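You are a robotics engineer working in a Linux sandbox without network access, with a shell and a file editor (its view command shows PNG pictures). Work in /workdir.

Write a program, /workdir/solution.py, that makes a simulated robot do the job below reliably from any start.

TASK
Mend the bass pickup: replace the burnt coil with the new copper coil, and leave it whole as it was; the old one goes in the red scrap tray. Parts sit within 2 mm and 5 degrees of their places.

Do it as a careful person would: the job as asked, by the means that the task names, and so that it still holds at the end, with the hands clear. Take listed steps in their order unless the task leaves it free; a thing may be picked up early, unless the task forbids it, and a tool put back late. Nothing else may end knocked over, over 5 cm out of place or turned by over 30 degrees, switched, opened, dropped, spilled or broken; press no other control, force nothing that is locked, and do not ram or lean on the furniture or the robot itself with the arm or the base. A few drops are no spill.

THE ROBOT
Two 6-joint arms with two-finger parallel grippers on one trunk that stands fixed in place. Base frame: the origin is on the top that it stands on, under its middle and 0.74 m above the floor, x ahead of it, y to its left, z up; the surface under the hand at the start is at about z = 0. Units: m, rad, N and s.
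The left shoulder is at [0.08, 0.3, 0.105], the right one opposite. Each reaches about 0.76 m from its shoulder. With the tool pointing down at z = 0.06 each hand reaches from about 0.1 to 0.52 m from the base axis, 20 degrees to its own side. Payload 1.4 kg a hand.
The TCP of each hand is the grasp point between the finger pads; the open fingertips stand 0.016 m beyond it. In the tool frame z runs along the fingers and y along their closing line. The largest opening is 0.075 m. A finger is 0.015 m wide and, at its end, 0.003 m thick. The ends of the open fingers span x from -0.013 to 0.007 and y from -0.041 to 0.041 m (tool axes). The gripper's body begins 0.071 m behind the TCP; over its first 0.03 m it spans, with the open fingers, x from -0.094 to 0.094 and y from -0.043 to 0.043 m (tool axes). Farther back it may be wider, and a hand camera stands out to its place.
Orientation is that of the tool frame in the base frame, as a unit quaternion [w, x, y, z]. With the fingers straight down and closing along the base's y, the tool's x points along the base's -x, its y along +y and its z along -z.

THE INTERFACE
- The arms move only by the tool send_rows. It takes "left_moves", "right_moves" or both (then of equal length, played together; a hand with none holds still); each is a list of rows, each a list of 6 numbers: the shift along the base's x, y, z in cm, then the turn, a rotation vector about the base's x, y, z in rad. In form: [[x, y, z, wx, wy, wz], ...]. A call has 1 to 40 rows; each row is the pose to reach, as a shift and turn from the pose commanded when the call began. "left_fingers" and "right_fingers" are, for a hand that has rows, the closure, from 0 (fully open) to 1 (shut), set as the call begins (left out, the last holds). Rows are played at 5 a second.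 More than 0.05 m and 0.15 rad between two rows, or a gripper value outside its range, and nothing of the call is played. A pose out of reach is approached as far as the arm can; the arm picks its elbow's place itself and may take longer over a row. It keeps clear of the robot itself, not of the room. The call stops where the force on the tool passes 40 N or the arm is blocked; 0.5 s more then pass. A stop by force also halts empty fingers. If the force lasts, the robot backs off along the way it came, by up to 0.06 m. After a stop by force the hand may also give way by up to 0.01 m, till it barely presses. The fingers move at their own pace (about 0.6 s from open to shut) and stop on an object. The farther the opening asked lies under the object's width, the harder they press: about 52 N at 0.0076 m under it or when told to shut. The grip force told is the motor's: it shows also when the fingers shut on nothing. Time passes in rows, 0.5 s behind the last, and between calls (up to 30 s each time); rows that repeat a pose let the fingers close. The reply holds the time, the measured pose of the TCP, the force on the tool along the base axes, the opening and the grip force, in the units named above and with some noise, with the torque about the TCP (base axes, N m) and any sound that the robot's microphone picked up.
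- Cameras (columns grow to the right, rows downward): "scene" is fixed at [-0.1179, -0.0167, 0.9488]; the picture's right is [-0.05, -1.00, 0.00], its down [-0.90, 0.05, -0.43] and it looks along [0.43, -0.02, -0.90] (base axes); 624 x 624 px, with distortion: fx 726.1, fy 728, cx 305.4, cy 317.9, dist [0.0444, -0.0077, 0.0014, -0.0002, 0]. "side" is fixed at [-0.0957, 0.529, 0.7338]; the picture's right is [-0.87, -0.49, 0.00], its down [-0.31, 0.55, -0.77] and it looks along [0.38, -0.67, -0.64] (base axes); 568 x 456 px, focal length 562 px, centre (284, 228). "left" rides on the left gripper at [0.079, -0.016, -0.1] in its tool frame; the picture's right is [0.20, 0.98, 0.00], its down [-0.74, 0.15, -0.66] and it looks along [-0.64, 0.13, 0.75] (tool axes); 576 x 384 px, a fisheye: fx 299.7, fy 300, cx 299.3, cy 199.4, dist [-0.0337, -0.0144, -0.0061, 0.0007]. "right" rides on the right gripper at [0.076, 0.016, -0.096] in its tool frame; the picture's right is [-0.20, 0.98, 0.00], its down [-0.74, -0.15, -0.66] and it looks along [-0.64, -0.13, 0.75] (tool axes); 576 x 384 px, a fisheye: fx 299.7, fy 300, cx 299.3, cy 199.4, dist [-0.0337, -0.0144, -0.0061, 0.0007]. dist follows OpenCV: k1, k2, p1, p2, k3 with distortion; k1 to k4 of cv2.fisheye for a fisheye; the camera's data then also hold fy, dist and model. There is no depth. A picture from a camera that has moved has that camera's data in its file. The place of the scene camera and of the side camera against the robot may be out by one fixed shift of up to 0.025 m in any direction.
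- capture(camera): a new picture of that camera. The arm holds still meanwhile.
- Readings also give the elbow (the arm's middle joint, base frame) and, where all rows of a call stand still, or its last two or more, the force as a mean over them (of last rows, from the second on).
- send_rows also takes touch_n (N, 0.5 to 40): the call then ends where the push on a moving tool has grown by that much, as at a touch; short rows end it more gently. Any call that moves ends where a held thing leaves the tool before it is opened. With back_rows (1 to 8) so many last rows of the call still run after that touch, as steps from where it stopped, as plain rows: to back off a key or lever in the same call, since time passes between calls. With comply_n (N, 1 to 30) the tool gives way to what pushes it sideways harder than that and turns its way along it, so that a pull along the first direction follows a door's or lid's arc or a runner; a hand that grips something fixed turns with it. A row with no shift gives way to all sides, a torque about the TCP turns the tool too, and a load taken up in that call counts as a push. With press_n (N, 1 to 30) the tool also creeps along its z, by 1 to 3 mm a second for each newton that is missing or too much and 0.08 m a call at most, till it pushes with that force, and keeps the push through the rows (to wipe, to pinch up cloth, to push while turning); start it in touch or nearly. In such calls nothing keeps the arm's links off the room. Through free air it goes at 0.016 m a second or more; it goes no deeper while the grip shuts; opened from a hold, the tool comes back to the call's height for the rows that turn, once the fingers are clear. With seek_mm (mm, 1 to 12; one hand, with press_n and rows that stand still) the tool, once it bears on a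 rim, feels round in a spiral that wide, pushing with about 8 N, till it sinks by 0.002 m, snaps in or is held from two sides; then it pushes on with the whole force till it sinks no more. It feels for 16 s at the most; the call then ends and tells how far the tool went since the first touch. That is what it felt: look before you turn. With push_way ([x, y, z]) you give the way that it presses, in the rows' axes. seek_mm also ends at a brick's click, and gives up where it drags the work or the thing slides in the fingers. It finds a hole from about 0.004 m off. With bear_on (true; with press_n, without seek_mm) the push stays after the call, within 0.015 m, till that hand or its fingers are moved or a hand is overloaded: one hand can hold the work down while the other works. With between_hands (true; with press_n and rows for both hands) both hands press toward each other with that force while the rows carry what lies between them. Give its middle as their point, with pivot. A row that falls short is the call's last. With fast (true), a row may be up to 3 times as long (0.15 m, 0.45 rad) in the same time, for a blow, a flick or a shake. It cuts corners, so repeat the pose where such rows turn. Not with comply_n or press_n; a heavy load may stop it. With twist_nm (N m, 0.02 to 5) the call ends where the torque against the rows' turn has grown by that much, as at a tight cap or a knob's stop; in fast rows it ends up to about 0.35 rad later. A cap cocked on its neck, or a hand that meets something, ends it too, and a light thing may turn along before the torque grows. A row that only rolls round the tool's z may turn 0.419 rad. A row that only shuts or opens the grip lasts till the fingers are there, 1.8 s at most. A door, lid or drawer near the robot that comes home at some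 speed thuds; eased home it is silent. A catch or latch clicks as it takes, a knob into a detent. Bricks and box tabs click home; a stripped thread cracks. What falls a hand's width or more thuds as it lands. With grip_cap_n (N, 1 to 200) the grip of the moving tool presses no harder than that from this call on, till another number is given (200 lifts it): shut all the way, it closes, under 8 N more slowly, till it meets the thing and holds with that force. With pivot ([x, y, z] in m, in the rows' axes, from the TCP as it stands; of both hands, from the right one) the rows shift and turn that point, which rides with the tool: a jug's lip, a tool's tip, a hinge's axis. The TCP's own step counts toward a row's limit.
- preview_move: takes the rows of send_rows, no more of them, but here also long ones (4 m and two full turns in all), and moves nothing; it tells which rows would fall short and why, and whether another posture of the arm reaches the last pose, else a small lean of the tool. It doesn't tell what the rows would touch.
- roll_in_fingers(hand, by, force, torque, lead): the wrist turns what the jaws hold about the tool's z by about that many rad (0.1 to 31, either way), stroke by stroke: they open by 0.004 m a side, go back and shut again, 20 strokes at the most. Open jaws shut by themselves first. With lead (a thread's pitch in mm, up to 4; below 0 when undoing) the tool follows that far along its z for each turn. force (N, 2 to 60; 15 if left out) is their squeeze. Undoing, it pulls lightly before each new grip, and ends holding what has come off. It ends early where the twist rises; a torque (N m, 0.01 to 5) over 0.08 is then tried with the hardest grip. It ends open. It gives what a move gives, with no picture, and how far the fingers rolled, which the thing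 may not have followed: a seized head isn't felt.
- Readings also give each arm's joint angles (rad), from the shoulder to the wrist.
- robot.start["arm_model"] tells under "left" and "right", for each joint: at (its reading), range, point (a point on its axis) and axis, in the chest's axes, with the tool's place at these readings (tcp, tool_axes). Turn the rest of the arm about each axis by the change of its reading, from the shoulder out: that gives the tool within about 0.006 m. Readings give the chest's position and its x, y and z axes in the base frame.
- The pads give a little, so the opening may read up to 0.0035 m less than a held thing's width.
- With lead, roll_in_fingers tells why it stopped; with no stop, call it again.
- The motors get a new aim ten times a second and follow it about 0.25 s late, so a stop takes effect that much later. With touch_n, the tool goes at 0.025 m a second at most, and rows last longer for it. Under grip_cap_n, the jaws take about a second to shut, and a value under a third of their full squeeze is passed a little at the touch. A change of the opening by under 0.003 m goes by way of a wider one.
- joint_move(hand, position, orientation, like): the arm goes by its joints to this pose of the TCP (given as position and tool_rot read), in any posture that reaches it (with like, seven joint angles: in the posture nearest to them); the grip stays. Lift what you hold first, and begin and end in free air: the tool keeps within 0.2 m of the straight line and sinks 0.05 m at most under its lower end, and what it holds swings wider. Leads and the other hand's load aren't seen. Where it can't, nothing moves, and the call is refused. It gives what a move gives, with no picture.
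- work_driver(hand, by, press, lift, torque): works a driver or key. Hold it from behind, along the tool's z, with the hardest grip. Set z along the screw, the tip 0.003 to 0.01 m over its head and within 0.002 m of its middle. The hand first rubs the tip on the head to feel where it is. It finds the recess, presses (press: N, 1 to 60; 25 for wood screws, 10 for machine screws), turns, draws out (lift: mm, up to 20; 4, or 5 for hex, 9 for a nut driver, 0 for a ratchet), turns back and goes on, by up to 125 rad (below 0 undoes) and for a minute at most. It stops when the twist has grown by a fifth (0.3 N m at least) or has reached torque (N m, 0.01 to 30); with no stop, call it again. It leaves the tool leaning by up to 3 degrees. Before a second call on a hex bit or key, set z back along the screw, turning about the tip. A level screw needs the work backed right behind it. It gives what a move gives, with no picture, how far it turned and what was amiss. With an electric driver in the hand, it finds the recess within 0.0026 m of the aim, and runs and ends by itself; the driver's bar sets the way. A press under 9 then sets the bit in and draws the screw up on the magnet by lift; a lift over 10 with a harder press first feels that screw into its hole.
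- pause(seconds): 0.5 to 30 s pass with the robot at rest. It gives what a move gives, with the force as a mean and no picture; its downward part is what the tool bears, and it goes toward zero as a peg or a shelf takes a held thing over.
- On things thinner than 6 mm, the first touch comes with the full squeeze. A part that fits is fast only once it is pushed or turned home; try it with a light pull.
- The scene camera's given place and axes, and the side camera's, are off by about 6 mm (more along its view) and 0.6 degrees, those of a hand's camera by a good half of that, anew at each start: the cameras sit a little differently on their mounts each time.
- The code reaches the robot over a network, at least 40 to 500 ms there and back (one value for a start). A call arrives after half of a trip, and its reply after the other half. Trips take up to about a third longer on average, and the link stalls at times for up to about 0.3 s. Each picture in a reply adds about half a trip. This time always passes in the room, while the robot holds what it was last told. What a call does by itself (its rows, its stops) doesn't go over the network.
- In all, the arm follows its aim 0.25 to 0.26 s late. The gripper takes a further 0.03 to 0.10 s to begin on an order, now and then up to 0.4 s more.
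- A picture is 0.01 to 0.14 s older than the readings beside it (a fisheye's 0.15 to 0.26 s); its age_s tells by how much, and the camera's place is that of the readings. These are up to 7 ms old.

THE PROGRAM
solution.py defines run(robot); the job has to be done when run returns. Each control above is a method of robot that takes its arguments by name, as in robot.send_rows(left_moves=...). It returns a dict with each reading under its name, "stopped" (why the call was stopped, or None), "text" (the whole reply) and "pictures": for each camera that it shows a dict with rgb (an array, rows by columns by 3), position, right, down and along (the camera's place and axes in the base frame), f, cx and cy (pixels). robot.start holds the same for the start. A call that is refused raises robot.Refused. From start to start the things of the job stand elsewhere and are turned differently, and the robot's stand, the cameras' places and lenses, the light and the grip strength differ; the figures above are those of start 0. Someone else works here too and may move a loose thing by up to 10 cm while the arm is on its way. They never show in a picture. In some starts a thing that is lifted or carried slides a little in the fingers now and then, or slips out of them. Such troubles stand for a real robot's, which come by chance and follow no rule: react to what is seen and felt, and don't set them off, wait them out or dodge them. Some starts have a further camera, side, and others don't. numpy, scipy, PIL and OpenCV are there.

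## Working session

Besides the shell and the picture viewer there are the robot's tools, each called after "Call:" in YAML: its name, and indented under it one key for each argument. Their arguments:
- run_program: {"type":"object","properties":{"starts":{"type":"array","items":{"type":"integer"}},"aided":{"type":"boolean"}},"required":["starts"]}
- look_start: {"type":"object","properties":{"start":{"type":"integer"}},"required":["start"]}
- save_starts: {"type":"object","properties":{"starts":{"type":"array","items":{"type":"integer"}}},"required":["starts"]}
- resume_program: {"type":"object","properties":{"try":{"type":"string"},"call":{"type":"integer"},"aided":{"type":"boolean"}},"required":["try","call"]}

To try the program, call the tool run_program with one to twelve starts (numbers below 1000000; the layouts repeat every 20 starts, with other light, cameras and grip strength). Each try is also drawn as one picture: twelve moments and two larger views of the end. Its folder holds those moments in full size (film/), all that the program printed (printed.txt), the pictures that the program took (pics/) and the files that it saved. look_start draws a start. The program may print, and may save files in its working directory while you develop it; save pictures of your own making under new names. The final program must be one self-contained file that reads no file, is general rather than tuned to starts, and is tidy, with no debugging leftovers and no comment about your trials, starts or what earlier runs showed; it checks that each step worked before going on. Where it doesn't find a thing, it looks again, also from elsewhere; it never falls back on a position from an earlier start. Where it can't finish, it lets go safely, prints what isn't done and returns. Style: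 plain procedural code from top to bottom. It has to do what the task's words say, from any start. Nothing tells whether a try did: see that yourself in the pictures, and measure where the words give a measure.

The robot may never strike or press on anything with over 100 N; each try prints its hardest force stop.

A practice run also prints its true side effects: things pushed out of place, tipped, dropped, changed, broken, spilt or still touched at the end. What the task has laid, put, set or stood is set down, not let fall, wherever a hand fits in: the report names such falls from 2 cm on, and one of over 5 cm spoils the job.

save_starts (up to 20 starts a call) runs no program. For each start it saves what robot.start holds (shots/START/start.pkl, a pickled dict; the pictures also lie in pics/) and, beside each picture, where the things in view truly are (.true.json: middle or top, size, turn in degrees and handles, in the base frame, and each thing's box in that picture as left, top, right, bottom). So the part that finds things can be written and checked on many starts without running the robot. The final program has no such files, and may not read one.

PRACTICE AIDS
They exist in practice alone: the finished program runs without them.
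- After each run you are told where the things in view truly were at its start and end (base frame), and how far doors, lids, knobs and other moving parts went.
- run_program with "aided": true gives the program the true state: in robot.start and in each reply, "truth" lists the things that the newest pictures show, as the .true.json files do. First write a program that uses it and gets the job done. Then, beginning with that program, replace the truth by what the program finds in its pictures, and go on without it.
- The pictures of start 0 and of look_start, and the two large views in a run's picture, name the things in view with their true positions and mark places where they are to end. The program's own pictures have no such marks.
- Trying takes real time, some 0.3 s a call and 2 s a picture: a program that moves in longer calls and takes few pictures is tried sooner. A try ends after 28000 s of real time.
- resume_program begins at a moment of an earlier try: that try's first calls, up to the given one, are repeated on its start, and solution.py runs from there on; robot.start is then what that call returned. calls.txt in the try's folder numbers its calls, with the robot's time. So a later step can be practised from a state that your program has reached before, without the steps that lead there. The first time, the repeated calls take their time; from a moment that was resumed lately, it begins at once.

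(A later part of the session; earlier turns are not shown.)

```bash
cd /workdir && ls && wc -l src/* dev/* && cat src/a_head.py src/b_shapes.py
```

```text
dev
pics
runs
shots
solution.py
src
start0
    67 src/a_head.py
   164 src/b_shapes.py
   243 src/c_vision.py
   169 src/d_arm.py
   332 src/e_look.py
   361 src/f_job.py
    30 dev/armfit.py
   123 dev/ba.py
    43 dev/ba2.py
    50 dev/base0.py
    49 dev/base1.py
     5 dev/build.py
    17 dev/e1.py
    33 dev/e2.py
    37 dev/e3.py
    14 dev/e4.py
    11 dev/e5.py
    34 dev/e6.py
    12 dev/e7.py
     9 dev/ed.py
    63 dev/fing.py
    51 dev/fing2.py
    20 dev/inject.py
    23 dev/kin0.py
    20 dev/lib.py
    14 dev/mont.py
     8 dev/plan.py
    11 dev/plot.py
    22 dev/show.py
     3 dev/tr.sh
    77 dev/trace.py
    18 dev/u.py
  2133 total
"""Mend the bass pickup.

The right hand lifts the cover, the white coil and the steel screen off the pole pins and
parks them, lays the burnt coil in the scrap tray, and stacks the copper coil, the screen,
the white coil and the cover back on the pins. Things are located by fitting their outlines
to the pictures, and every grasp and fit is steered and checked with the hand camera.

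Lengths are in mm, angles in rad, poses are 4 x 4 matrices. A part's frame has its origin
under its middle, x along the row of holes (to a coil's round end) and z up.
"""
from types import SimpleNamespace

import cv2
import numpy as np
from scipy.ndimage import map_coordinates
from scipy.optimize import least_squares
from scipy.spatial import ConvexHull
from scipy.spatial.transform import Rotation

DEG = np.pi / 180
inv = np.linalg.inv
norm = np.linalg.norm


# ---------------------------------------------------------------- poses

def frame(shift=(0, 0, 0), turn=(0, 0, 0)):
    T = np.eye(4)
    T[:3, :3] = cv2.Rodrigues(np.array(turn, float))[0]
    T[:3, 3] = shift
    return T


def level(x, y, z, heading):
    return frame((x, y, z), (0, 0, heading))


def turn_of(T):
    return Rotation.from_matrix(T[:3, :3]).as_rotvec()


def heading_of(T):
    return np.arctan2(T[1, 0], T[0, 0])


def tilt_of(T):
    return np.arccos(np.clip(T[2, 2], -1, 1))


def offset_of(A, B):
    """Shift and turn that lead from A to B, in the axes of A."""
    D = inv(A) @ B
    return np.r_[D[:3, 3], turn_of(D)]


def apply(T, points):
    return np.asarray(points, float) @ T[:3, :3].T + T[:3, 3]


def wrap(angle):
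    return (angle + np.pi) % (2 * np.pi) - np.pi


OVER = frame(turn=(np.pi, 0, 0))        # a level frame -> the tool pointing down, and back
END_FOR_END = frame(turn=(0, 0, np.pi))


# ---------------------------------------------------------------- shapes
# An outline is a table of points on level edges, with the columns: place (3), outward
# direction (3), height of the wall under the edge, whether the wall's foot counts where the
# wall is seen (a silhouette), and the step in colour from outside to inside (3, 0 if unknown).

HOLES = np.array([-28.5, -9.5, 9.5, 28.5])
SEAT = 25.0                             # top of the base plate
PIN_TOP = 52.0
TRAY_FLOOR = 4.0
BLOCK = (84.55, 34.75, 20.9)            # half length, half width, height


def edge_rows(places, outward, wall, silhouette, step):
    outward = np.broadcast_to(outward, places.shape)
    return np.hstack([places, outward, np.tile([wall, silhouette, *step], (len(places), 1))])


def straight(a, b, z, outward, spacing, wall=0, silhouette=0, step=(0, 0, 0)):
    n = max(2, int(norm(np.subtract(b, a)) / spacing))
    places = np.linspace([*a, z], [*b, z], n + 2)[1:-1]
    return edge_rows(places, [*outward, 0], wall, silhouette, step)


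def curve(x, y, z, radius, first, last, n, wall=0):
    angles = np.linspace(first, last, 2 * n + 1)[1::2] * DEG
    outward = np.column_stack([np.cos(angles), np.sin(angles), 0 * angles])
    return edge_rows([x, y, z] + radius * outward, outward, wall, 0, (0, 0, 0))


def long_sides(x0, x1, half, z, spacing, **kind):
    return [straight((x0, s * half), (x1, s * half), z, (0, s), spacing, **kind) for s in (1, -1)]


def short_sides(x0, x1, half, z, spacing, **kind):
    return [straight((x, -half), (x, half), z, (s, 0), spacing, **kind) for x, s in ((x0, -1), (x1, 1))]


def hole_rims(radius, z):
    return [curve(x, 0, z, radius, 0, 360, 18) for x in HOLES]


def box_points(x0, x1, half, z0, z1):
    return np.array([(x, y, z) for x in np.linspace(x0, x1, 7) for y in (-half, half) for z in (z0, z1)])


def coil_outline(half, height, corner, hole):
    a, b = corner - 43, half - corner
    return np.vstack(long_sides(a, 43 - half, half, height, 3, wall=height) + hole_rims(hole, height) + [
        curve(43 - half, 0, height, half, -90, 90, 22, height),
        straight((-43, -b), (-43, b), height, (-1, 0), 1.2, height),
        curve(a, b, height, corner, 90, 180, 6, height),
        curve(a, -b, height, corner, 180, 270, 6, height)])


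def cover_outline():
    a, b, z = 46.4, 13.18, 27.5
    return np.vstack(long_sides(-a, a, b, z, 3, wall=z) + short_sides(-a, a, b, z, 1.5, wall=z)
                     + short_sides(-a, a, b, z, 1.5, wall=z, silhouette=1) + hole_rims(3.3, z))


def screen_outline():
    sheet = dict(wall=1, silhouette=1)
    holes = np.vstack(hole_rims(3.33, 1))
    holes[:, 3:6] *= -1
    holes[:, 6:8] = 0.8, 1
    return np.vstack([holes] + short_sides(-42.95, 42.95, 10.85, 1, 1, **sheet)
                     + long_sides(-43, -36, 10.85, 1, 1.1, **sheet) + long_sides(36, 43, 10.85, 1, 1.1, **sheet)
                     + long_sides(-34, 34, 9.6, 7, 3, step=(-0.58, -0.58, -0.58)) + long_sides(-34, 34, 10.85, 7, 6))


def holder_outline():
    a, b, z = BLOCK
    wood = dict(wall=z - 1.15, silhouette=1, step=(0.9, 0.2, -0.4))
    plate = dict(wall=3, silhouette=1, step=(-0.8, -0.55, -0.2))
    brass = dict(wall=2, silhouette=1, step=(0.7, 0.7, 0.1))
    rows = long_sides(-a, a, b, z, 3.5, **wood) + short_sides(-a, a, b, z, 2, **wood)
    rows += long_sides(-55.5, 55.5, 13.5, SEAT, 3, **plate) + short_sides(-55.5, 55.5, 13.5, SEAT, 0.6, **plate)
    for s in (1, -1):
        rows.append(straight((s * 51.1, -8.5), (s * 51.1, 8.5), 28.55, (-s, 0), 0.8, **brass))
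    rows = np.vstack(rows)
    return rows[(np.abs(np.abs(rows[:, 0]) - 55.5) > 0.1) | (np.abs(rows[:, 1]) > 9.8)]


def tray_outline():
    a, b, z, corner = 58.3, 33.4, 25.5, 11.3
    rows = long_sides(-a, a, b + corner, z, 4) + short_sides(-a - corner, a + corner, b, z, 3)
    rows += [curve(a * x, b * y, z, corner, first, first + 90, 8)
             for x, y, first in ((1, 1, 0), (-1, 1, 90), (-1, -1, 180), (1, -1, 270))]
    return np.vstack(rows)


def side_outline(length, width, height, rounding):
    """A part that lies on its side, with its ends rounded off."""
    a, b = length / 2, width / 2
    flank = (2 * rounding - a, a - 2 * rounding, b, height, 2)
    return np.vstack(long_sides(*flank, wall=height) + long_sides(*flank, wall=height, silhouette=1)
                     + short_sides(rounding / 9 - a, a - rounding / 9, b, height - rounding, 1,
                                   wall=height - 2 * rounding, silhouette=1))


def form(outline, length, width, height, face, bite=0, keyed=False, toppled=False):
    """A thing in one attitude.

    face is the height of the plane that shows best from above, bite how far the fingertips
    reach below the top, and keyed whether its two ends differ.
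    """
    return dict(outline=outline, length=length, width=width, height=height, face=face, bite=bite, keyed=keyed,
                toppled=toppled, body=box_points(-length / 2, length / 2, width / 2, 0, height))


def pickup_part(name, seat, upright, rounding):
    """seat is the height of its foot on the pins."""
    length, width, height = upright["length"], upright["height"], upright["width"]
    toppled = form(side_outline(length, width, height, rounding), length, width, height, height, 0.4 * height, toppled=True)
    return SimpleNamespace(name=name, seat=seat, attitudes=[upright, toppled], **upright)


def set_attitude(part, toppled):
    vars(part).update(part.attitudes[toppled])


HOLDER = SimpleNamespace(name="holder", **form(holder_outline(), 2 * BLOCK[0], 2 * BLOCK[1], BLOCK[2], BLOCK[2]))
TRAY = SimpleNamespace(name="scrap tray", **form(tray_outline(), 140, 90, 26, 26))
BURNT = pickup_part("burnt coil", SEAT, form(coil_outline(10.7, 11, 6, 3.45), 86, 21, 11, 11, 7.5, True), 4.5)
COPPER = pickup_part("copper coil", SEAT, form(coil_outline(10.7, 11, 6, 3.45), 86, 21, 11, 11, 8, True), 4.5)
SCREEN = pickup_part("steel screen", SEAT + 11, form(screen_outline(), 86, 21.7, 7, 1, 4.7), 0)
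WHITE = pickup_part("white coil", SEAT + 12, form(coil_outline(9.1, 13, 4, 3.45), 86, 18, 13, 13, 5, True), 4)
COVER = pickup_part("cover", SEAT, form(cover_outline(), 93, 26.4, 27.5, 27.5, 16), 0)
PINS = [box_points(x - 3, x + 3, 3, SEAT, PIN_TOP) for x in HOLES]
HOLDER_BODIES = [HOLDER.body, box_points(-72, 72, 13.5, 0, SEAT), *PINS]
TRAY_BODIES = [box_points(-70, 70, 45, 0, TRAY_FLOOR)] + [
    wall * side for wall in (box_points(66, 70, 45, 0, 26), box_points(-70, 70, 2, 0, 26) + [0, 43, 0])
    for side in ([1, 1, 1], [-1, -1, 1])]

# Corners of a finger as the hand camera sees it: tool x, y beyond half the opening, tool z.
FINGER = np.array([[7.13, 24.53, -53.13], [7.22, 7.5, -12.46], [6.87, 2.71, 15.66], [4.49, 0.36, 17.69],
                   [-8.8, -0.4, 9.92], [-53.09, 2.44, -39.92]])
FINGERTIP = 16.0


def finger_points(side, gap, spacing=1.5):
    """Points along one finger's silhouette, each with the direction of its edge."""
    corners = (FINGER + [0, gap / 2, 0]) * [1, side, 1]
    places, ways = [], []
    for a, b in zip(corners, corners[1:]):
        n = max(3, int(norm(b - a) / spacing))
        places.append(a + np.linspace(0.14, 0.86, n)[:, None] * (b - a))
        ways.append(np.tile(side * (b - a) / norm(b - a), (n, 1)))
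    return np.vstack(places), np.vstack(ways)


def finger_bodies(gap):
    base = [[7, 0, -60], [7, 28, -62], [-30, 0, -60]]
    lower = np.vstack([FINGER[1:5], [[7, 0, -12], [-25, 0, -12]]])
    upper = np.vstack([FINGER[[0, 1, 5]], base, [[7, 0, -12], [-25, 0, -12]]])
    return [(corners + [0, gap / 2, 0]) * [1, side, 1] for corners in (lower, upper) for side in (1, -1)]


def hand_points(gap):
    """Points on the underside of the fingers and of the gripper's body."""
    points = [(x, side * (gap / 2 + y), z) for z, thick in ((16, 3), (2, 5), (-12, 7.5), (-33, 16), (-53, 25))
              for x in np.linspace(0.8 * z - 22, 7, 6) for y in (0, thick) for side in (1, -1)]
    return np.array(points + [(x, y, z) for x in np.linspace(-94, 94, 20) for y in (-43, 0, 43) for z in (-71, -86, -101)])
```

```bash
cd /workdir && cat src/c_vision.py src/d_arm.py
```

```text
# ---------------------------------------------------------------- pictures

def given_place(picture):
    axes = np.column_stack([picture["right"], picture["down"], picture["along"]])
    return frame(np.array(picture["position"]) * 1000, Rotation.from_matrix(axes).as_rotvec())


def new_view(picture, place):
    """A picture made ready for measuring; place is the camera's pose."""
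    rgb = cv2.GaussianBlur(picture["rgb"].astype(np.float32), (3, 3), 0.45)
    height, width = rgb.shape[:2]
    view = SimpleNamespace(rgb=rgb, place=place, size=np.array([width, height]),
                           focal=np.array([picture["f"], picture.get("fy", picture["f"])]),
                           centre=np.array([picture["cx"], picture["cy"]]),
                           fisheye=picture.get("model") == "fisheye",
                           dist=np.r_[picture.get("dist", []), np.zeros(5)], hidden=[])
    rows = slice(0, height // 2) if view.fisheye else slice(height // 4, 3 * height // 4)
    pixels = rgb[rows, width // 6:5 * width // 6].reshape(-1, 3)[::5] + 4
    grey = pixels[(np.abs(np.log(pixels[:, 0] / pixels[:, 2])) < 0.35) & (pixels[:, 1] > 55)]
    view.table = np.median(grey if len(grey) > 50 else pixels, axis=0)
    return view


def project(view, points, pose=np.eye(4)):
    """Pixels of points given in the frame of pose."""
    P = apply(inv(view.place) @ pose, points)
    k = view.dist
    if view.fisheye:
        r = np.hypot(P[..., :1], P[..., 1:2]) + 1e-9
        t = np.minimum(np.arctan2(r, P[..., 2:]), 1.45)
        flat = P[..., :2] / r * t * (1 + k[0] * t**2 + k[1] * t**4 + k[2] * t**6 + k[3] * t**8)
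    else:
        flat = np.clip(P[..., :2] / np.maximum(P[..., 2:], 1), -1.5, 1.5)
        x, y = flat[..., :1], flat[..., 1:]
        r2 = x * x + y * y
        flat = flat * (1 + k[0] * r2 + k[1] * r2**2 + k[4] * r2**3) + np.concatenate(
            [2 * k[2] * x * y + k[3] * (r2 + 2 * x * x), k[2] * (r2 + 2 * y * y) + 2 * k[3] * x * y], -1)
    return flat * view.focal + view.centre


def clear_at(view, pixels, bodies=()):
    """Which pixels lie in the picture and behind none of the convex bodies."""
    mask = np.zeros(view.size[::-1], np.uint8)
    for body in view.hidden + list(bodies):
        hull = cv2.convexHull(project(view, body).astype(np.float32)).round().astype(np.int32)
        cv2.fillConvexPoly(mask, hull, 1)
        cv2.polylines(mask, [hull], True, 1, 4)
    cell = np.clip(pixels.round().astype(int), 0, view.size - 1)
    inside = ((pixels > 3) & (pixels < view.size - 4)).all(-1)
    if view.fisheye:
        inside &= norm(pixels - view.centre, axis=-1) < 0.9 * view.focal[0]
    return inside & (mask[cell[..., 1], cell[..., 0]] == 0)


def colours_at(view, pixels):
    pixels = pixels.astype(np.float32)
    return cv2.remap(view.rgb, pixels[..., 0], pixels[..., 1], cv2.INTER_LINEAR, borderMode=cv2.BORDER_REPLICATE)


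def ramp(value, zero, one):
    return np.clip((value - zero) / (one - zero), 0, 1)


def likeness(view, colours, thing):
    """From 0 to 1, how much colours look like the thing (the bare table for None)."""
    relative = np.log((np.maximum(colours, 0) + 4) / view.table)
    light = relative[..., 1]
    red, blue = relative[..., 0] - light, relative[..., 2] - light
    if thing is HOLDER:
        return ramp(red - blue, 0.3, 0.5) * ramp(red, 0.55, 0.42) * ramp(light, -0.7, -0.4)
    if thing is TRAY:
        return ramp(red, 0.5, 0.75) * ramp(blue, -0.38, -0.25)
    if thing is COPPER:
        return ramp(red, 0.42, 0.56) * ramp(blue, -0.22, -0.36)
    if thing is COVER:
        return ramp(blue - red, 0.25, 0.5)
    if thing is BURNT:
        return ramp(light, -0.45, -0.75) * ramp(red - blue, 0.08, 0.25) * ramp(red, 0.8, 0.6)
    if thing is WHITE:
        return ramp(light + 4 * (red - blue), 0.15, 0.45) * ramp(red - blue, 0.45, 0.33) * ramp(light, -0.8, -0.5)
    if thing is SCREEN:
        return ramp(np.abs(red - blue), 0.4, 0.25) * ramp(light, -1.2, -0.9)
    return ramp(np.hypot(red, blue), 0.16, 0.09) * ramp(np.abs(light + 0.08), 0.5, 0.33)


def seen_points(view, outline, pose):
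    """Outline points as seen from the camera: the foot of a wall that faces it is its silhouette."""
    eye = (inv(pose) @ view.place)[:3, 3]
    points = outline[:, :3].copy()
    facing = ((eye - points) * outline[:, 3:6]).sum(1) > 0
    points[:, 2] -= outline[:, 6] * outline[:, 7] * facing
    return points, facing


def edge_offsets(view, pixels, normals, steps, reach):
    """Distance along each normal to the nearest strong edge, and that edge's strength."""
    along = np.arange(-reach - 1, reach + 1.1, 0.5)
    tangents = normals[:, ::-1] * [-1, 1]
    at = (pixels[:, None, None] + along[:, None, None] * normals[:, None, None]
          + np.array([-0.7, 0.7])[:, None] * tangents[:, None, None])
    profile = np.stack([map_coordinates(view.rgb[..., c], [at[..., 1], at[..., 0]], order=3, prefilter=False)
                        for c in range(3)], -1).mean(2)
    fall = (profile[:, :-2] - profile[:, 2:]) * 100 / view.table[1]
    strength = np.where(steps.any(1)[:, None], (fall * steps[:, None]).sum(2), norm(fall, axis=2))
    before, here, after = strength[:, :-2], strength[:, 1:-1], strength[:, 2:]
    along = along[2:-2]
    merit = np.where((here >= before) & (here > after) & (here > 0), here, 0) ** 0.7 * np.exp(-(along / reach) ** 2)
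    best = np.arange(len(pixels)), merit.argmax(1)
    bend = np.minimum(before[best] - 2 * here[best] + after[best], -1e-6)
    fine = np.clip(0.25 * (before[best] - after[best]) / bend, -0.25, 0.25)
    return along[best[1]] + fine, np.where(merit[best] > 0, here[best], 0)


def measure_edges(view, thing, pose, bodies, reach):
    """Visible outline points of a thing, the pixels of their edges, the normals and the weights."""
    outline = thing.outline
    points, facing = seen_points(view, outline, pose)
    pixels = project(view, points, pose)
    way = project(view, points + 0.1 * np.cross([0, 0, 1], outline[:, 3:6]), pose) - pixels
    normals = way[:, ::-1] * [-1, 1] / (norm(way, axis=1)[:, None] + 1e-12)
    outward = project(view, points + 0.1 * outline[:, 3:6], pose) - pixels
    normals *= np.sign((normals * outward).sum(1))[:, None]
    wall = ((project(view, points - outline[:, 6:7] * [0, 0, 1], pose) - pixels) * normals).sum(1)
    sliver = facing & (outline[:, 7] == 0) & (wall > 0.6) & (wall < 3)
    use = clear_at(view, pixels, bodies) & ~sliver
    if use.sum() < 12:
        return None
    offsets, strength = edge_offsets(view, pixels[use], normals[use], outline[use, 8:], reach)
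    return points[use], pixels[use] + offsets[:, None] * normals[use], normals[use], ramp(strength, 2, 12)


def fit_pose(view, thing, pose, expected, spread, bodies=(), reaches=(5, 3, 2, 1.5)):
    """Pose at which a thing's outline lies on the picture's edges, and the share of it that does.

    spread tells how far (6 shifts and turns) the pose may lie from the expected one.
    """
    nudges = np.diag([0.02] * 3 + [0.0004] * 3)
    for reach in reaches:
        found = measure_edges(view, thing, pose, bodies, reach)
        if found is None:
            return pose, 0.0
        points, pixels, normals, weights = found
        for _ in range(3):
            miss, *moved = [((project(view, points, pose @ frame(d[:3], d[3:])) - pixels) * normals).sum(1)
                            for d in [np.zeros(6), *nudges]]
            slope = (np.array(moved) - miss).T / nudges.diagonal()
            weight = weights / (1 + (miss / (0.3 * reach)) ** 2) ** 2 / (0.45 * reach) ** 2
            change = -np.linalg.solve(slope.T @ (slope * weight[:, None]) + np.diag(1 / spread**2),
                                      slope.T @ (weight * miss) + offset_of(expected, pose) / spread**2)
            pose = pose @ frame(change[:3], change[3:])
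    good = np.exp(-(miss / 0.8) ** 4) * ramp(weights, 0, 0.2)
    return pose, float(good.sum() / max(len(good), 0.4 * len(thing.outline)))


def plan_view(view, centre, half, z, cell, bodies=()):
    """The picture laid flat on the level plane at height z: colours, and where they are valid."""
    steps = np.arange(-half, half + 1) * cell
    x, y = np.meshgrid(centre[0] + steps, centre[1] + steps)
    pixels = project(view, np.stack([x, y, np.full_like(x, z)], -1))
    return colours_at(view, pixels), clear_at(view, pixels, bodies)


def stencil(view, thing, pose, half, cell):
    """What a thing looks like in a plan view: edge directions, and its colour against its surroundings."""
    eye, z = view.place[:3, 3], pose[2, 3] + thing.face
    points = apply(pose, seen_points(view, thing.outline, pose)[0])
    flat = eye + (points - eye) * ((z - eye[2]) / (points[:, 2] - eye[2]))[:, None]
    cells = np.clip(((flat[:, :2] - pose[:2, 3]) / cell).round().astype(int) + half, 0, 2 * half)
    angles = 2 * (np.arctan2(thing.outline[:, 4], thing.outline[:, 3]) + heading_of(pose))
    marks = np.zeros((2 * half + 1, 2 * half + 1, 3), np.float32)
    np.add.at(marks, (cells[:, 1], cells[:, 0]), np.column_stack([np.cos(angles), np.sin(angles), 0 * angles]))
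    marks /= len(cells)
    steps = np.arange(-half, half + 1) * cell
    x, y = np.abs(np.tensordot(pose[:2, :2].T, np.meshgrid(steps, steps), 1))
    beyond = np.maximum(x - thing.length / 2, y - thing.width / 2)
    inner, outer = beyond < -1.5, (beyond > 1.5) & (beyond < 8)
    if thing is HOLDER:
        inner &= (x > 58) | (y > 15)
    marks[..., 2] = inner / inner.sum() - 0.5 * outer / outer.sum()
    return marks


def search(view, thing, centre, radius, headings, z=0.0, bodies=(), count=3):
    """The likeliest level poses of a thing with its foot at height z, the best first."""
    cell = 1.0 if view.fisheye and radius < 60 else 1.6
    half, free = int((np.hypot(thing.length, thing.width) / 2 + 12) / cell), int(radius / cell) + 1
    colours, valid = plan_view(view, centre, half + free, z + thing.face, cell, bodies)
    logs = cv2.GaussianBlur(np.log(colours + 25), (0, 0), 0.7)
    gx, gy = cv2.Sobel(logs, -1, 1, 0) / 8, cv2.Sobel(logs, -1, 0, 1) / 8
    cos2, sin2, power = (gx * gx - gy * gy).sum(2), (2 * gx * gy).sum(2), (gx * gx + gy * gy).sum(2)
    layers = np.dstack([cos2 / (power + 0.0015), sin2 / (power + 0.0015), likeness(view, colours, thing)])
    layers = cv2.GaussianBlur((layers * valid[..., None]).astype(np.float32), (0, 0), 0.7)
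    scores = np.array([cv2.matchTemplate(layers, stencil(view, thing, level(*centre[:2], z, heading), half, cell),
                                         cv2.TM_CCORR) for heading in headings])
    best, which = scores.max(0), scores.argmax(0)
    poses = []
    for _ in range(count):
        row, column = np.unravel_index(best.argmax(), best.shape)
        if best[row, column] > 0.2:
            poses.append(level(centre[0] + (column - free) * cell, centre[1] + (row - free) * cell,
                               z, headings[which[row, column]]))
        cv2.circle(best, (int(column), int(row)), int(max(4, radius / 8) / cell), -1, -1)
    return poses


def colour_share(view, thing, pose, bodies=()):
    """How much of the visible top of a thing has its colour."""
    y = 0.36 * thing.width if thing is HOLDER else 0.27 * thing.width
    points = [[(x, side * y, thing.face) for x in np.linspace(-0.44, 0.44, 19) * thing.length] for side in (1, -1)]
    pixels = project(view, points, pose)
    clear = clear_at(view, pixels, bodies)
    return float(likeness(view, colours_at(view, pixels), thing)[clear].mean()) if clear.sum() > 5 else 0.0


def fit_mount(view, gap, given):
    """The hand camera's true pose on the tool, from the fingers' silhouettes, and the share that fits."""
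    points, ways = map(np.vstack, zip(finger_points(1, gap), finger_points(-1, gap)))
    view.place = given
    pixels = project(view, points)
    way = project(view, points + 0.1 * ways) - pixels
    normals = way[:, ::-1] * [-1, 1] / norm(way, axis=1)[:, None]
    gy, gx = np.gradient(cv2.GaussianBlur(np.log(view.rgb.mean(2) + 10), (0, 0), 2))
    shifts = np.stack(np.meshgrid(*[np.arange(-15, 15.1, 1.2)] * 3), -1).reshape(-1, 3)
    u, v = np.clip(project(view, points[::2] - shifts[:, None]).round().astype(int), 0, view.size - 1).T
    rise = np.clip(gx[v, u] * normals[::2, :1] + gy[v, u] * normals[::2, 1:], -0.05, 0.08).mean(0)
    change = np.r_[shifts[rise.argmax()], 0, 0, 0]
    spread = np.array([5, 5, 5, 0.2 * DEG, 0.2 * DEG, 0.2 * DEG])

    def seen(change):
        view.place = frame(change[:3]) @ given @ frame(turn=change[3:])
        return project(view, points)

    for reach in (5, 3, 2):
        pixels = seen(change)
        offsets, strength = edge_offsets(view, pixels, normals, np.full(points.shape, -0.58), reach)
        pixels += offsets[:, None] * normals
        weights = ramp(strength, 2, 12)
        change = least_squares(lambda c: np.r_[((seen(c) - pixels) * normals).sum(1) * weights / 0.4, c / spread],
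                               change, loss="soft_l1", x_scale=spread).x
    miss = ((seen(change) - pixels) * normals).sum(1)
    return view.place, float(np.mean((np.abs(miss) < 0.7) & (weights > 0.1)))




# ---------------------------------------------------------------- the arm
# Friction makes each joint stop short of its command by its "play", so commands lead by that much.

JOINTS = [0, 1, 3, 4, 5, 6]             # the readings list one more joint, which never turns
GRIP_FORCE = 20
arm = SimpleNamespace()


def kinematics(joints):
    """Pose of the tool at these joint angles, and its Jacobian."""
    T, lines = frame(arm.chest), []
    for axis, point, angle in zip(arm.axes, arm.points, joints - arm.zero):
        lines.append((T[:3, :3] @ axis, apply(T, point)))
        T = T @ frame(point, axis * angle) @ frame(-point)
    T = T @ arm.tcp
    axes, points = np.array(lines).transpose(1, 0, 2)
    return T, np.hstack([np.cross(axes, T[:3, 3] - points), axes]).T


def step_between(A, B):
    """Shift and turn from A to B in the base's axes."""
    return np.r_[B[:3, 3] - A[:3, 3], turn_of(B @ inv(A))]


def solve(pose, joints):
    for _ in range(30):
        T, jacobian = kinematics(joints)
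        change = np.linalg.lstsq(jacobian, step_between(T, pose), rcond=None)[0]
        joints = joints + change / max(1, np.abs(change).max() / 0.3)
        if np.abs(change).max() < 1e-5:
            break
    return joints


def tool_at(joints):
    """Where the tool truly is at these readings."""
    return kinematics(joints + arm.offsets)[0]


def swing_to(place):
    """The direction from the arm's base to a place."""
    return np.arctan2(place[1] - arm.points[0, 1], place[0] - arm.points[0, 0])


def joints_for(pose):
    """Readings at which the tool truly is at a pose that points downward."""
    swing = swing_to(pose[:2, 3])
    return solve(pose, np.array([swing, 0.2, 1.6, 1.35, np.pi / 2, wrap(swing + np.pi - heading_of(pose))])) - arm.offsets


def reachable(pose, margin=0):
    joints = joints_for(pose)
    return (norm(step_between(tool_at(joints), pose)) < 0.1
            and (joints > arm.limits[:, 0] + margin).all() and (joints < arm.limits[:, 1] - margin).all())


def read(reply):
    w, x, y, z = reply["right_tool_rot"]
    pose = frame(np.array(reply["right_position"]) * 1000, Rotation.from_quat([x, y, z, w]).as_rotvec())
    arm.joints = solve(pose, np.array(reply["right_joint angles"])[JOINTS])
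    arm.tool = tool_at(arm.joints)
    arm.gap = reply["right_finger_gap"] * 1000
    arm.stopped = reply["stopped"] or any("out of reach" in key for key in reply)


def start_arm(robot):
    model = robot.start["arm_model"]["right"]
    arm.robot = robot
    arm.chest = np.array(robot.start["chest position"]) * 1000
    arm.zero = np.array(model["at"])[JOINTS]
    arm.axes = np.array(model["axis"])[JOINTS]
    arm.axes /= norm(arm.axes, axis=1)[:, None]
    arm.points = np.array(model["point"])[JOINTS] * 1000
    arm.limits = np.array(model["range"])[JOINTS] + [0.04, -0.04]
    arm.tcp = frame(np.array(model["tcp"]) * 1000, Rotation.from_matrix(np.array(model["tool_axes"]).T).as_rotvec())
    arm.offsets = np.zeros(6)
    arm.play = np.array([7, 19, 18, 12, 12, 16]) / 1000
    arm.doubt = np.full(6, 0.5)
    read(robot.start)
    arm.command = arm.joints.copy()


def rows_for(start, path):
    """The rows that lead from one joint command through others, with turns that run on past half a circle."""
    start, rows, last = kinematics(start)[0], [], np.zeros(3)
    for joints in path:
        step = step_between(start, kinematics(joints)[0])
        turn = step[3:]
        last = turn * (1 - 2 * np.pi / norm(turn)) if norm(turn - last) > np.pi else turn
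        rows.append([*(step[:3] / 10).tolist(), *last.tolist()])
    return rows


def send(commands, **options):
    """Play a list of joint commands, in steps that a row can take."""
    steps = [arm.command]
    for joints in commands:
        size = step_between(kinematics(steps[-1])[0], kinematics(joints)[0])
        count = int(max(norm(size[:3]) / 42, norm(size[3:]) / 0.135)) + 1
        steps.extend(np.linspace(steps[-1], joints, count + 1)[1:])
    for first in range(0, len(steps) - 1, 40):
        read(arm.robot.send_rows(right_moves=rows_for(steps[first], steps[first + 1:first + 41]), **options))
        if arm.stopped:
            arm.command, arm.doubt = arm.joints.copy(), np.ones(6)
            return
    arm.command = steps[-1].copy()


def follow(path, learn=True, **options):
    """Lead the joints along a list of joint angles; in free air, learn their play from the result."""
    commands, reached, side, run = [], arm.joints, np.zeros(6), np.zeros(6)
    for joints in path:
        moving = np.abs(joints - reached) > 0.0012
        way = np.where(moving, np.sign(joints - reached), side)
        run = np.where(way == side, run, 0) + np.abs(joints - reached) * moving
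        reached, side = np.where(moving, joints, reached), way
        commands.append(joints + side * arm.play)
    send(commands, **options)
    if learn and not arm.stopped:
        clear = run > 0.012
        surprise = np.clip(arm.command - arm.joints - side * arm.play, -0.025, 0.025) * clear
        arm.command -= arm.doubt * surprise
        arm.play = np.clip(arm.play + 0.1 * (1 - arm.doubt) * side * surprise, 0.003, 0.035)
        arm.doubt = np.where(clear, np.maximum(0.15, arm.doubt / (1 + arm.doubt)), arm.doubt)


def path_through(poses, pace=20):
    """Joint angles that lead the tool through these poses, about pace mm apart."""
    path = [arm.joints]
    for pose in poses:
        start, end = path[-1], joints_for(pose)
        count = int(max(norm(pose[:3, 3] - tool_at(start)[:3, 3]) / pace, np.abs(end - start).max() / 0.12)) + 1
        path.extend(np.linspace(start, end, count + 1)[1:])
    return [np.clip(joints, *arm.limits.T) for joints in path[1:]]


def glide(goal, pace=10, **options):
    """A short, straight move."""
    path = path_through([goal], pace)
    follow(path + path[-1:], **options)


def sway(poses):
    """Go through poses and come to rest at the last while rocking the joints, which undoes their friction.

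    The joints rock against each other, so the tool hardly moves and gives way easily.
    """
    path = [joints_for(pose) for pose in poses] + [joints_for(poses[-1])] * 6
    excess = np.r_[np.full(len(poses), 0.004), np.linspace(0.003, -0.006, 6)]
    rocked = [joints + (-1) ** k * np.array([1, 1, -1, 1, 1, 1]) * (arm.play + extra)
              for k, (joints, extra) in enumerate(zip(path, excess))]
    send([*np.repeat(rocked, 2, axis=0), path[-1]])


def settle(goal, tolerance):
    """Bring the tool to a pose nearby in free air, to within tolerance at the ends of a part."""
    for _ in range(3):
        miss = offset_of(goal, arm.tool)
        if norm([*miss[:2], 0.7 * miss[2], 30 * miss[5]]) < tolerance:
            return
        sway([goal])
        if not arm.stopped:
            arm.command, arm.doubt = arm.joints.copy(), np.full(6, 0.15)


def set_fingers(opening):
    send([arm.command] * 2, right_fingers=float(np.clip(1 - opening / 75, 0, 1)), grip_cap_n=GRIP_FORCE)
```

```bash
cd /workdir && cat src/e_look.py
```

```text
# ---------------------------------------------------------------- what is where
# Each thing's pose is where it was last seen or laid. stack lists the parts on the pins.

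PARTS = [BURNT, COPPER, SCREEN, WHITE, COVER]
ON_TABLE = np.array([8, 8, 1.5, 0.6 * DEG, 0.6 * DEG, 5 * DEG])
ON_PINS = np.array([1, 1, 2, 0.7 * DEG, 1.5 * DEG, DEG])
LOOSE = np.array([8, 8, 8, 6 * DEG, 8 * DEG, 6 * DEG])
ROUGH = np.array([20, 20, 20, 5 * DEG, 5 * DEG, 8 * DEG])
HEADINGS = np.arange(0, 180, 4) * DEG
TABLE_MIDDLE = (260, -130)
LOOKOUTS = [(170, -230), (330, -330), (380, -170), (330, -10), (190, 30), (230, -400)]
stack = []


class Unfinished(Exception):
    """The job cannot go on."""


def is_in(thing, things):
    return any(thing is other for other in things)


def seat_of(part, height=None):
    """A part's pose on the pins, or with its foot at a given height above them."""
    turned = END_FOR_END if HOLDER.reversed and part.keyed else np.eye(4)
    return HOLDER.pose @ frame((0, 0, part.seat if height is None else height)) @ turned


def bodies_near(thing, holder=None):
    """What may hide a thing: the pins, the parts on them and the part in the hand."""
    holder = HOLDER.pose if holder is None else holder
    bodies = []
    if arm.held is not None and thing is not arm.held:
        bodies.append(apply(arm.tool @ arm.grip, arm.held.body))
    if thing is HOLDER and holder is not None:
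        bodies += [apply(holder, part.body + [0, 0, part.seat]) for part in stack]
        bodies += [apply(holder, pin) for pin in PINS]
    elif is_in(thing, stack) and thing.seat + thing.height < PIN_TOP - 5:
        bodies += [apply(holder, np.maximum(pin, [-99, -99, thing.seat + thing.face + 3])) for pin in PINS]
    return bodies


def floor_at(points, handled):
    """How high the known things but the one being handled stand under these points; -inf over bare table."""
    bodies = [apply(HOLDER.pose, body) for body in HOLDER_BODIES] + [apply(TRAY.pose, body) for body in TRAY_BODIES]
    bodies += [apply(part.pose, part.body) for part in PARTS if part is not handled]
    heights = np.full(points.shape[:-1], -np.inf)
    for body in bodies:
        sides = ConvexHull(body[:, :2]).equations
        over = (points[..., :2] @ sides[:, :2].T + sides[:, 2]).max(-1) < 1.5
        heights[over] = np.maximum(heights[over], body[:, 2].max())
    return heights


def clearance(tools, gap, handled):
    """How far the hand stays above the known things at each of these poses of the tool."""
    points = np.array([apply(tool, hand_points(gap)) for tool in tools])
    return (points[..., 2] - floor_at(points, handled)).min(1)


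def look():
    picture = arm.robot.capture(camera="right")["pictures"]["right"]
    view = new_view(picture, arm.tool @ arm.mount)
    view.hidden = [apply(arm.tool, body) for body in finger_bodies(arm.gap)]
    return view


def best_fit(view, thing, guesses, spread):
    """The best fit of a thing near one of the guesses: its score in outline and colour, and its pose."""
    fits = [(0, None)]
    for guess in guesses:
        pose = guess
        for reaches in ((7, 5, 3), (3, 2, 1.5)):
            bodies = bodies_near(thing, pose if thing is HOLDER else None)
            pose, share = fit_pose(view, thing, pose, guess, spread, bodies, reaches)
        if thing.keyed:
            turned, other = fit_pose(view, thing, pose @ END_FOR_END, guess @ END_FOR_END, spread, bodies, (2, 1.5))
            pose, share = (turned, other) if other > share else (pose, share)
        fits.append((share * (1 if thing is arm.held else colour_share(view, thing, pose, bodies)), pose))
    return max(fits, key=lambda fit: fit[0])


def recognise(view, thing, guesses, spread, least=0.55):
    """A thing's pose near one of the guesses; None where it fits at none."""
    score, pose = best_fit(view, thing, guesses, spread)
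    return pose if score > least else None


def sight(view, thing, centre, radius, spread=ON_TABLE, least=0.55):
    """Search a picture for a thing that lies on the table within radius of centre."""
    return recognise(view, thing, search(view, thing, centre, radius, HEADINGS, 0, bodies_near(None)), spread, least)


def askew_guesses(view, part, centre):
    """Poses in which a part may lean against a known thing or lie on top of it."""
    face = frame((0, 0, part.face))
    return [pose @ face @ frame(turn=(roll * DEG, pitch * DEG, 0)) @ inv(face)
            for z in (0, 10, 21, 35, 50) for pose in search(view, part, centre, 90, HEADINGS, z, count=2)
            if z == 0 or floor_at(apply(pose, part.body * [1.1, 1.5, 1]), part).max() > z - 15
            for roll in (-25, 0, 25) for pitch in (-12, 0, 12)]


def facing(pose):
    """Of a thing's two ends, the pose with x toward the one that the wrist turns to more easily."""
    return min((pose, pose @ END_FOR_END), key=lambda T: abs(joints_for(T @ OVER)[5]))


def above(pose, height):
    """The tool pointing down over a thing, along its length."""
    return level(*pose[:2, 3], height, heading_of(facing(pose))) @ OVER


def overlooking(pose, height=115, turn=0):
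    """The tool's pose that brings a thing well into the hand camera's picture, seen along it or turned."""
    return above(level(*pose[:3, 3], heading_of(pose) + turn), height) @ frame((25, 0, 0))


def holding():
    """Whether the part is still between the fingers; if not, it is noted where it was lost."""
    if arm.held is not None and not -4 < arm.gap - arm.held.width < 2:
        print(f"The {arm.held.name} is not in the fingers.")
        arm.held.pose, arm.held = arm.tool @ arm.grip, None
    return arm.held is not None


def headroom(tool):
    """How much higher the tool has to be to travel. A part is carried low, and raised only over the pins."""
    if arm.held is None:
        return 72 + FINGERTIP - tool[2, 3]
    x, y, z = apply(inv(HOLDER.pose) @ tool @ arm.grip, arm.held.body).T
    distance = np.hypot(np.maximum(np.abs(x) - 43, 0), y).min()
    return np.clip(PIN_TOP + 22 - distance, 38, PIN_TOP + 7) - z.min()


def route_to(goal, extra=0):
    start, end = arm.joints, joints_for(goal)
    count = int(max(norm(goal[:3, 3] - arm.tool[:3, 3]) / 19, np.abs(end - start).max() / 0.115)) + 1
    poses = []
    for share in np.linspace(0, 1, count + 1):
        pose = tool_at(start + share * (end - start))
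        pose[:3, 3] = arm.tool[:3, 3] + share * (goal[:3, 3] - arm.tool[:3, 3])
        pose[2, 3] += max(0, headroom(pose)) + extra
        poses.append(pose)
    return path_through([poses[0], *poses, poses[-1], goal, goal])


def travel(goal):
    """Up to a safe height, across, and down to a pose. False if it is not reached, or a part is lost on the way."""
    loaded = arm.held is not None
    for extra in (0, 30):
        follow(route_to(goal, extra))
        if loaded and not holding():
            return False
        if not arm.stopped:
            return True
    return False


def can_travel(goal):
    """Whether the arm reaches a pose, clear of the robot's own body."""
    if not reachable(goal):
        return False
    rows = rows_for(arm.command, route_to(goal)[::-3][::-1])
    return "fall short" not in arm.robot.preview_move(right_moves=rows)["text"]


def on_bare_table(view, thing, centre, radius):
    """Where a picture shows a thing with table around it, which tells it from the drawings on the leaflet."""
    pose = sight(view, thing, centre, radius, ROUGH * [1, 1, 1, 0.2, 0.2, 1], 0.35)
    if pose is None:
        return None
    rim = box_points(-thing.length / 2, thing.length / 2, thing.width / 2 + 14, 0, 0)
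    return pose if likeness(view, colours_at(view, project(view, [rim], pose)), None).mean() > 0.15 else None


def hints(thing):
    """Places where a thing may be, from the overhead camera and from looking around with the hand."""
    for lookout in [None] + LOOKOUTS:
        if lookout is not None:
            travel(level(*lookout, 140, swing_to(lookout) + np.pi) @ OVER)
            yield on_bare_table(look(), thing, lookout, 200)
        picture = arm.robot.capture(camera="scene")["pictures"]["scene"]
        yield on_bare_table(new_view(picture, given_place(picture)), thing, TABLE_MIDDLE, 330)


def find(thing, spread=ON_TABLE):
    """Find a thing on the table and see it from straight above. True if it is found."""
    for hint in hints(thing):
        if hint is not None and reachable(above(hint, 60)):
            travel(overlooking(hint))
            pose = sight(look(), thing, hint[:2, 3], 120, spread)
            if pose is not None:
                thing.pose = pose
                return True
    return False


def need(thing, spread=ON_TABLE):
    if not find(thing, spread):
        raise Unfinished(f"the {thing.name} was not found")


def calibrate():
    """Find the holder, and from several views of it and of the fingers the arm's and the camera's errors."""
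    need(HOLDER, ROUGH)
    HOLDER.pose = facing(HOLDER.pose)
    given, mounts, views = arm.mount, [], []
    for x, y, z, turn in ((10, 0, 125, 0), (10, -90, 125, 0), (-10, -30, 115, -70), (-20, -10, 115, -130),
                          (0, 70, 120, -40), (10, 0, 100, 0)):
        goal = level(*HOLDER.pose[:2, 3], 0, heading_of(HOLDER.pose)) @ level(x, y, z, turn * DEG) @ OVER
        if not reachable(goal @ frame((0, 0, 30))):
            continue
        travel(goal)
        view = look()
        guesses = search(view, HOLDER, HOLDER.pose[:2, 3], 35, heading_of(HOLDER.pose) + np.arange(-9, 10, 3) * DEG, count=2)
        pose = recognise(view, HOLDER, guesses, ROUGH, 0.6)
        if pose is None:
            continue
        views.append((arm.joints, inv(view.place) @ pose))
        mount, share = fit_mount(view, arm.gap, given)
        if share > 0.6:
            mounts.append(offset_of(given, mount))
            middle = np.median(mounts, axis=0)
            arm.mount = given @ frame(middle[:3], middle[3:])

        def misses(unknown):
            holder = level(*unknown[5:7], 0, unknown[7])
            seen = [offset_of(holder, kinematics(joints + np.r_[0, unknown[:5]])[0] @ arm.mount @ place) for joints, place in views]
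            return np.r_[(np.array(seen) / [1, 1, 0.6, 0.012, 0.008, 0.005]).ravel(), unknown[:5] / [0.03, 0.03, 0.05, 0.05, 0.08]]

        unknown = least_squares(misses, np.r_[arm.offsets[1:], HOLDER.pose[:2, 3], heading_of(HOLDER.pose)], loss="soft_l1").x
        arm.offsets = np.r_[0, unknown[:5]]
        arm.tool = tool_at(arm.joints)
        HOLDER.pose = level(*unknown[5:7], 0, unknown[7])
    if len(views) < 3 or not mounts:
        raise Unfinished("the hand camera could not be calibrated on the holder")


def see_holder(view):
    """Refit the holder, which takes up the arm's error in this posture. True if it is seen."""
    guess, spread = level(*HOLDER.pose[:2, 3], 0, heading_of(HOLDER.pose)), np.array([4, 4, 1.5, 0.3 * DEG, 0.3 * DEG, DEG])
    pose = recognise(view, HOLDER, [guess], spread, 0.65)
    if pose is None:
        guesses = search(view, HOLDER, guess[:2, 3], 15, heading_of(guess) + np.array([-2, 0, 2]) * DEG, bodies=bodies_near(HOLDER))
        pose = recognise(view, HOLDER, guesses, spread, 0.5)
    if pose is not None:
        HOLDER.pose = pose
    return pose is not None


def see_held(view):
    """Refit the part in the hand, which may have slid or swung between the pads. True if it is seen."""
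    part, spread = arm.held, np.array([3, 0.6, 2, 0.7 * DEG, 3 * DEG, 0.8 * DEG])
    pitch = np.arctan2(arm.grip[2, 0], abs(arm.grip[0, 0]))
    ends = np.eye(4) if arm.grip[0, 0] > 0 else END_FOR_END
    grip = frame(arm.grip[:3, 3] * [1, 0, 1]) @ OVER @ ends @ frame(turn=(0, pitch, 0))
    pose = recognise(view, part, [arm.tool @ grip], spread, 0.7)
    if pose is None:
        guesses = [arm.tool @ frame((x, 0, z)) @ grip @ frame(turn=(0, turn * DEG, 0))
                   for x in (0, -6, 6) for z in (0, 5) for turn in (0, -9, 9)]
        pose = recognise(view, part, guesses, spread * [1.5, 1, 1.5, 1, 2, 1], 0.45)
    if pose is not None:
        arm.grip = inv(arm.tool) @ pose
    return pose is not None


def is_where_laid(view, part, last):
    """Whether a part is seen upright at its last place, be it on the pins or on the table."""
    set_attitude(part, False)
    if norm(last[:2, 3] - HOLDER.pose[:2, 3]) < 40:
        stack.append(part)
        part.pose = recognise(view, part, [seat_of(part)], ON_PINS, 0.5) if see_holder(view) else None
        if part.pose is not None and is_seated(part):
            return True
        stack.pop()
    part.pose = recognise(view, part, [last], ON_TABLE if last[2, 3] < 8 else LOOSE, 0.6)
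    return part.pose is not None


def is_nearby(view, part, centre):
    """Whether a part is seen around a place, upright or on its side, flat or askew."""
    best = 0.55, False, None
    for askew in (False, True):
        for toppled in (False, True):
            if best[0] < 0.85:
                set_attitude(part, toppled)
                guesses = askew_guesses(view, part, centre) if askew else search(view, part, centre, 110, HEADINGS)
                score, pose = best_fit(view, part, guesses, LOOSE if askew else ON_TABLE)
                best = max(best, (score - 0.05 * askew - 0.1 * toppled, toppled, pose), key=lambda fit: fit[0])
    set_attitude(part, best[1])
    part.pose = best[2]
    return part.pose is not None


def locate(part):
    """With the hand empty, see where and how a part lies now: near its last place, or anywhere."""
    last = part.pose
    if is_in(part, stack):
        stack.pop()
    if is_where_laid(look(), part, last):
        return
    for turn in (0, 50, -50):
        travel(overlooking(last, 95, turn * DEG))
        view = look()
        if is_where_laid(view, part, last) or is_nearby(view, part, last[:2, 3]):
            return
    for toppled in (False, True):
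        set_attitude(part, toppled)
        if find(part):
            return
    raise Unfinished(f"the {part.name} was not found")


def is_seated(part):
    miss = offset_of(seat_of(part), part.pose if (inv(seat_of(part)) @ part.pose)[0, 0] > 0 else part.pose @ END_FOR_END)
    return norm(miss[:2]) < 2 and abs(miss[2]) < 1.8 and norm(miss[3:]) < 2.5 * DEG


def free_spots(view, near, heading):
    """Poses in this view with bare table under a part and the open fingers, the nearest first."""
    cell, half = 2.5, 110
    colours, valid = plan_view(view, near, half, 0, cell, bodies_near(None))
    grid = near + np.stack(np.meshgrid(*[np.arange(-half, half + 1) * cell] * 2), -1)
    bare = cv2.medianBlur((valid & (likeness(view, colours, None) > 0.4)).astype(np.uint8), 3)
    bare[floor_at(grid, arm.held) > 0] = 0
    x, y = np.tensordot(level(0, 0, 0, -heading)[:2, :2], np.meshgrid(*[np.arange(-28, 29) * cell] * 2), 1)
    room = ((np.abs(x) < 54) & (np.abs(y) < 36)).astype(np.uint8)
    places = grid[::3, ::3][cv2.erode(bare, room, borderValue=0)[::3, ::3] > 0]
    places = places[(norm(places, axis=1) > 150) & (norm(places - arm.points[0, :2], axis=1) > 190)]
    return [level(*place, 0, heading) for place in sorted(places, key=lambda place: norm(place - near))]
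```

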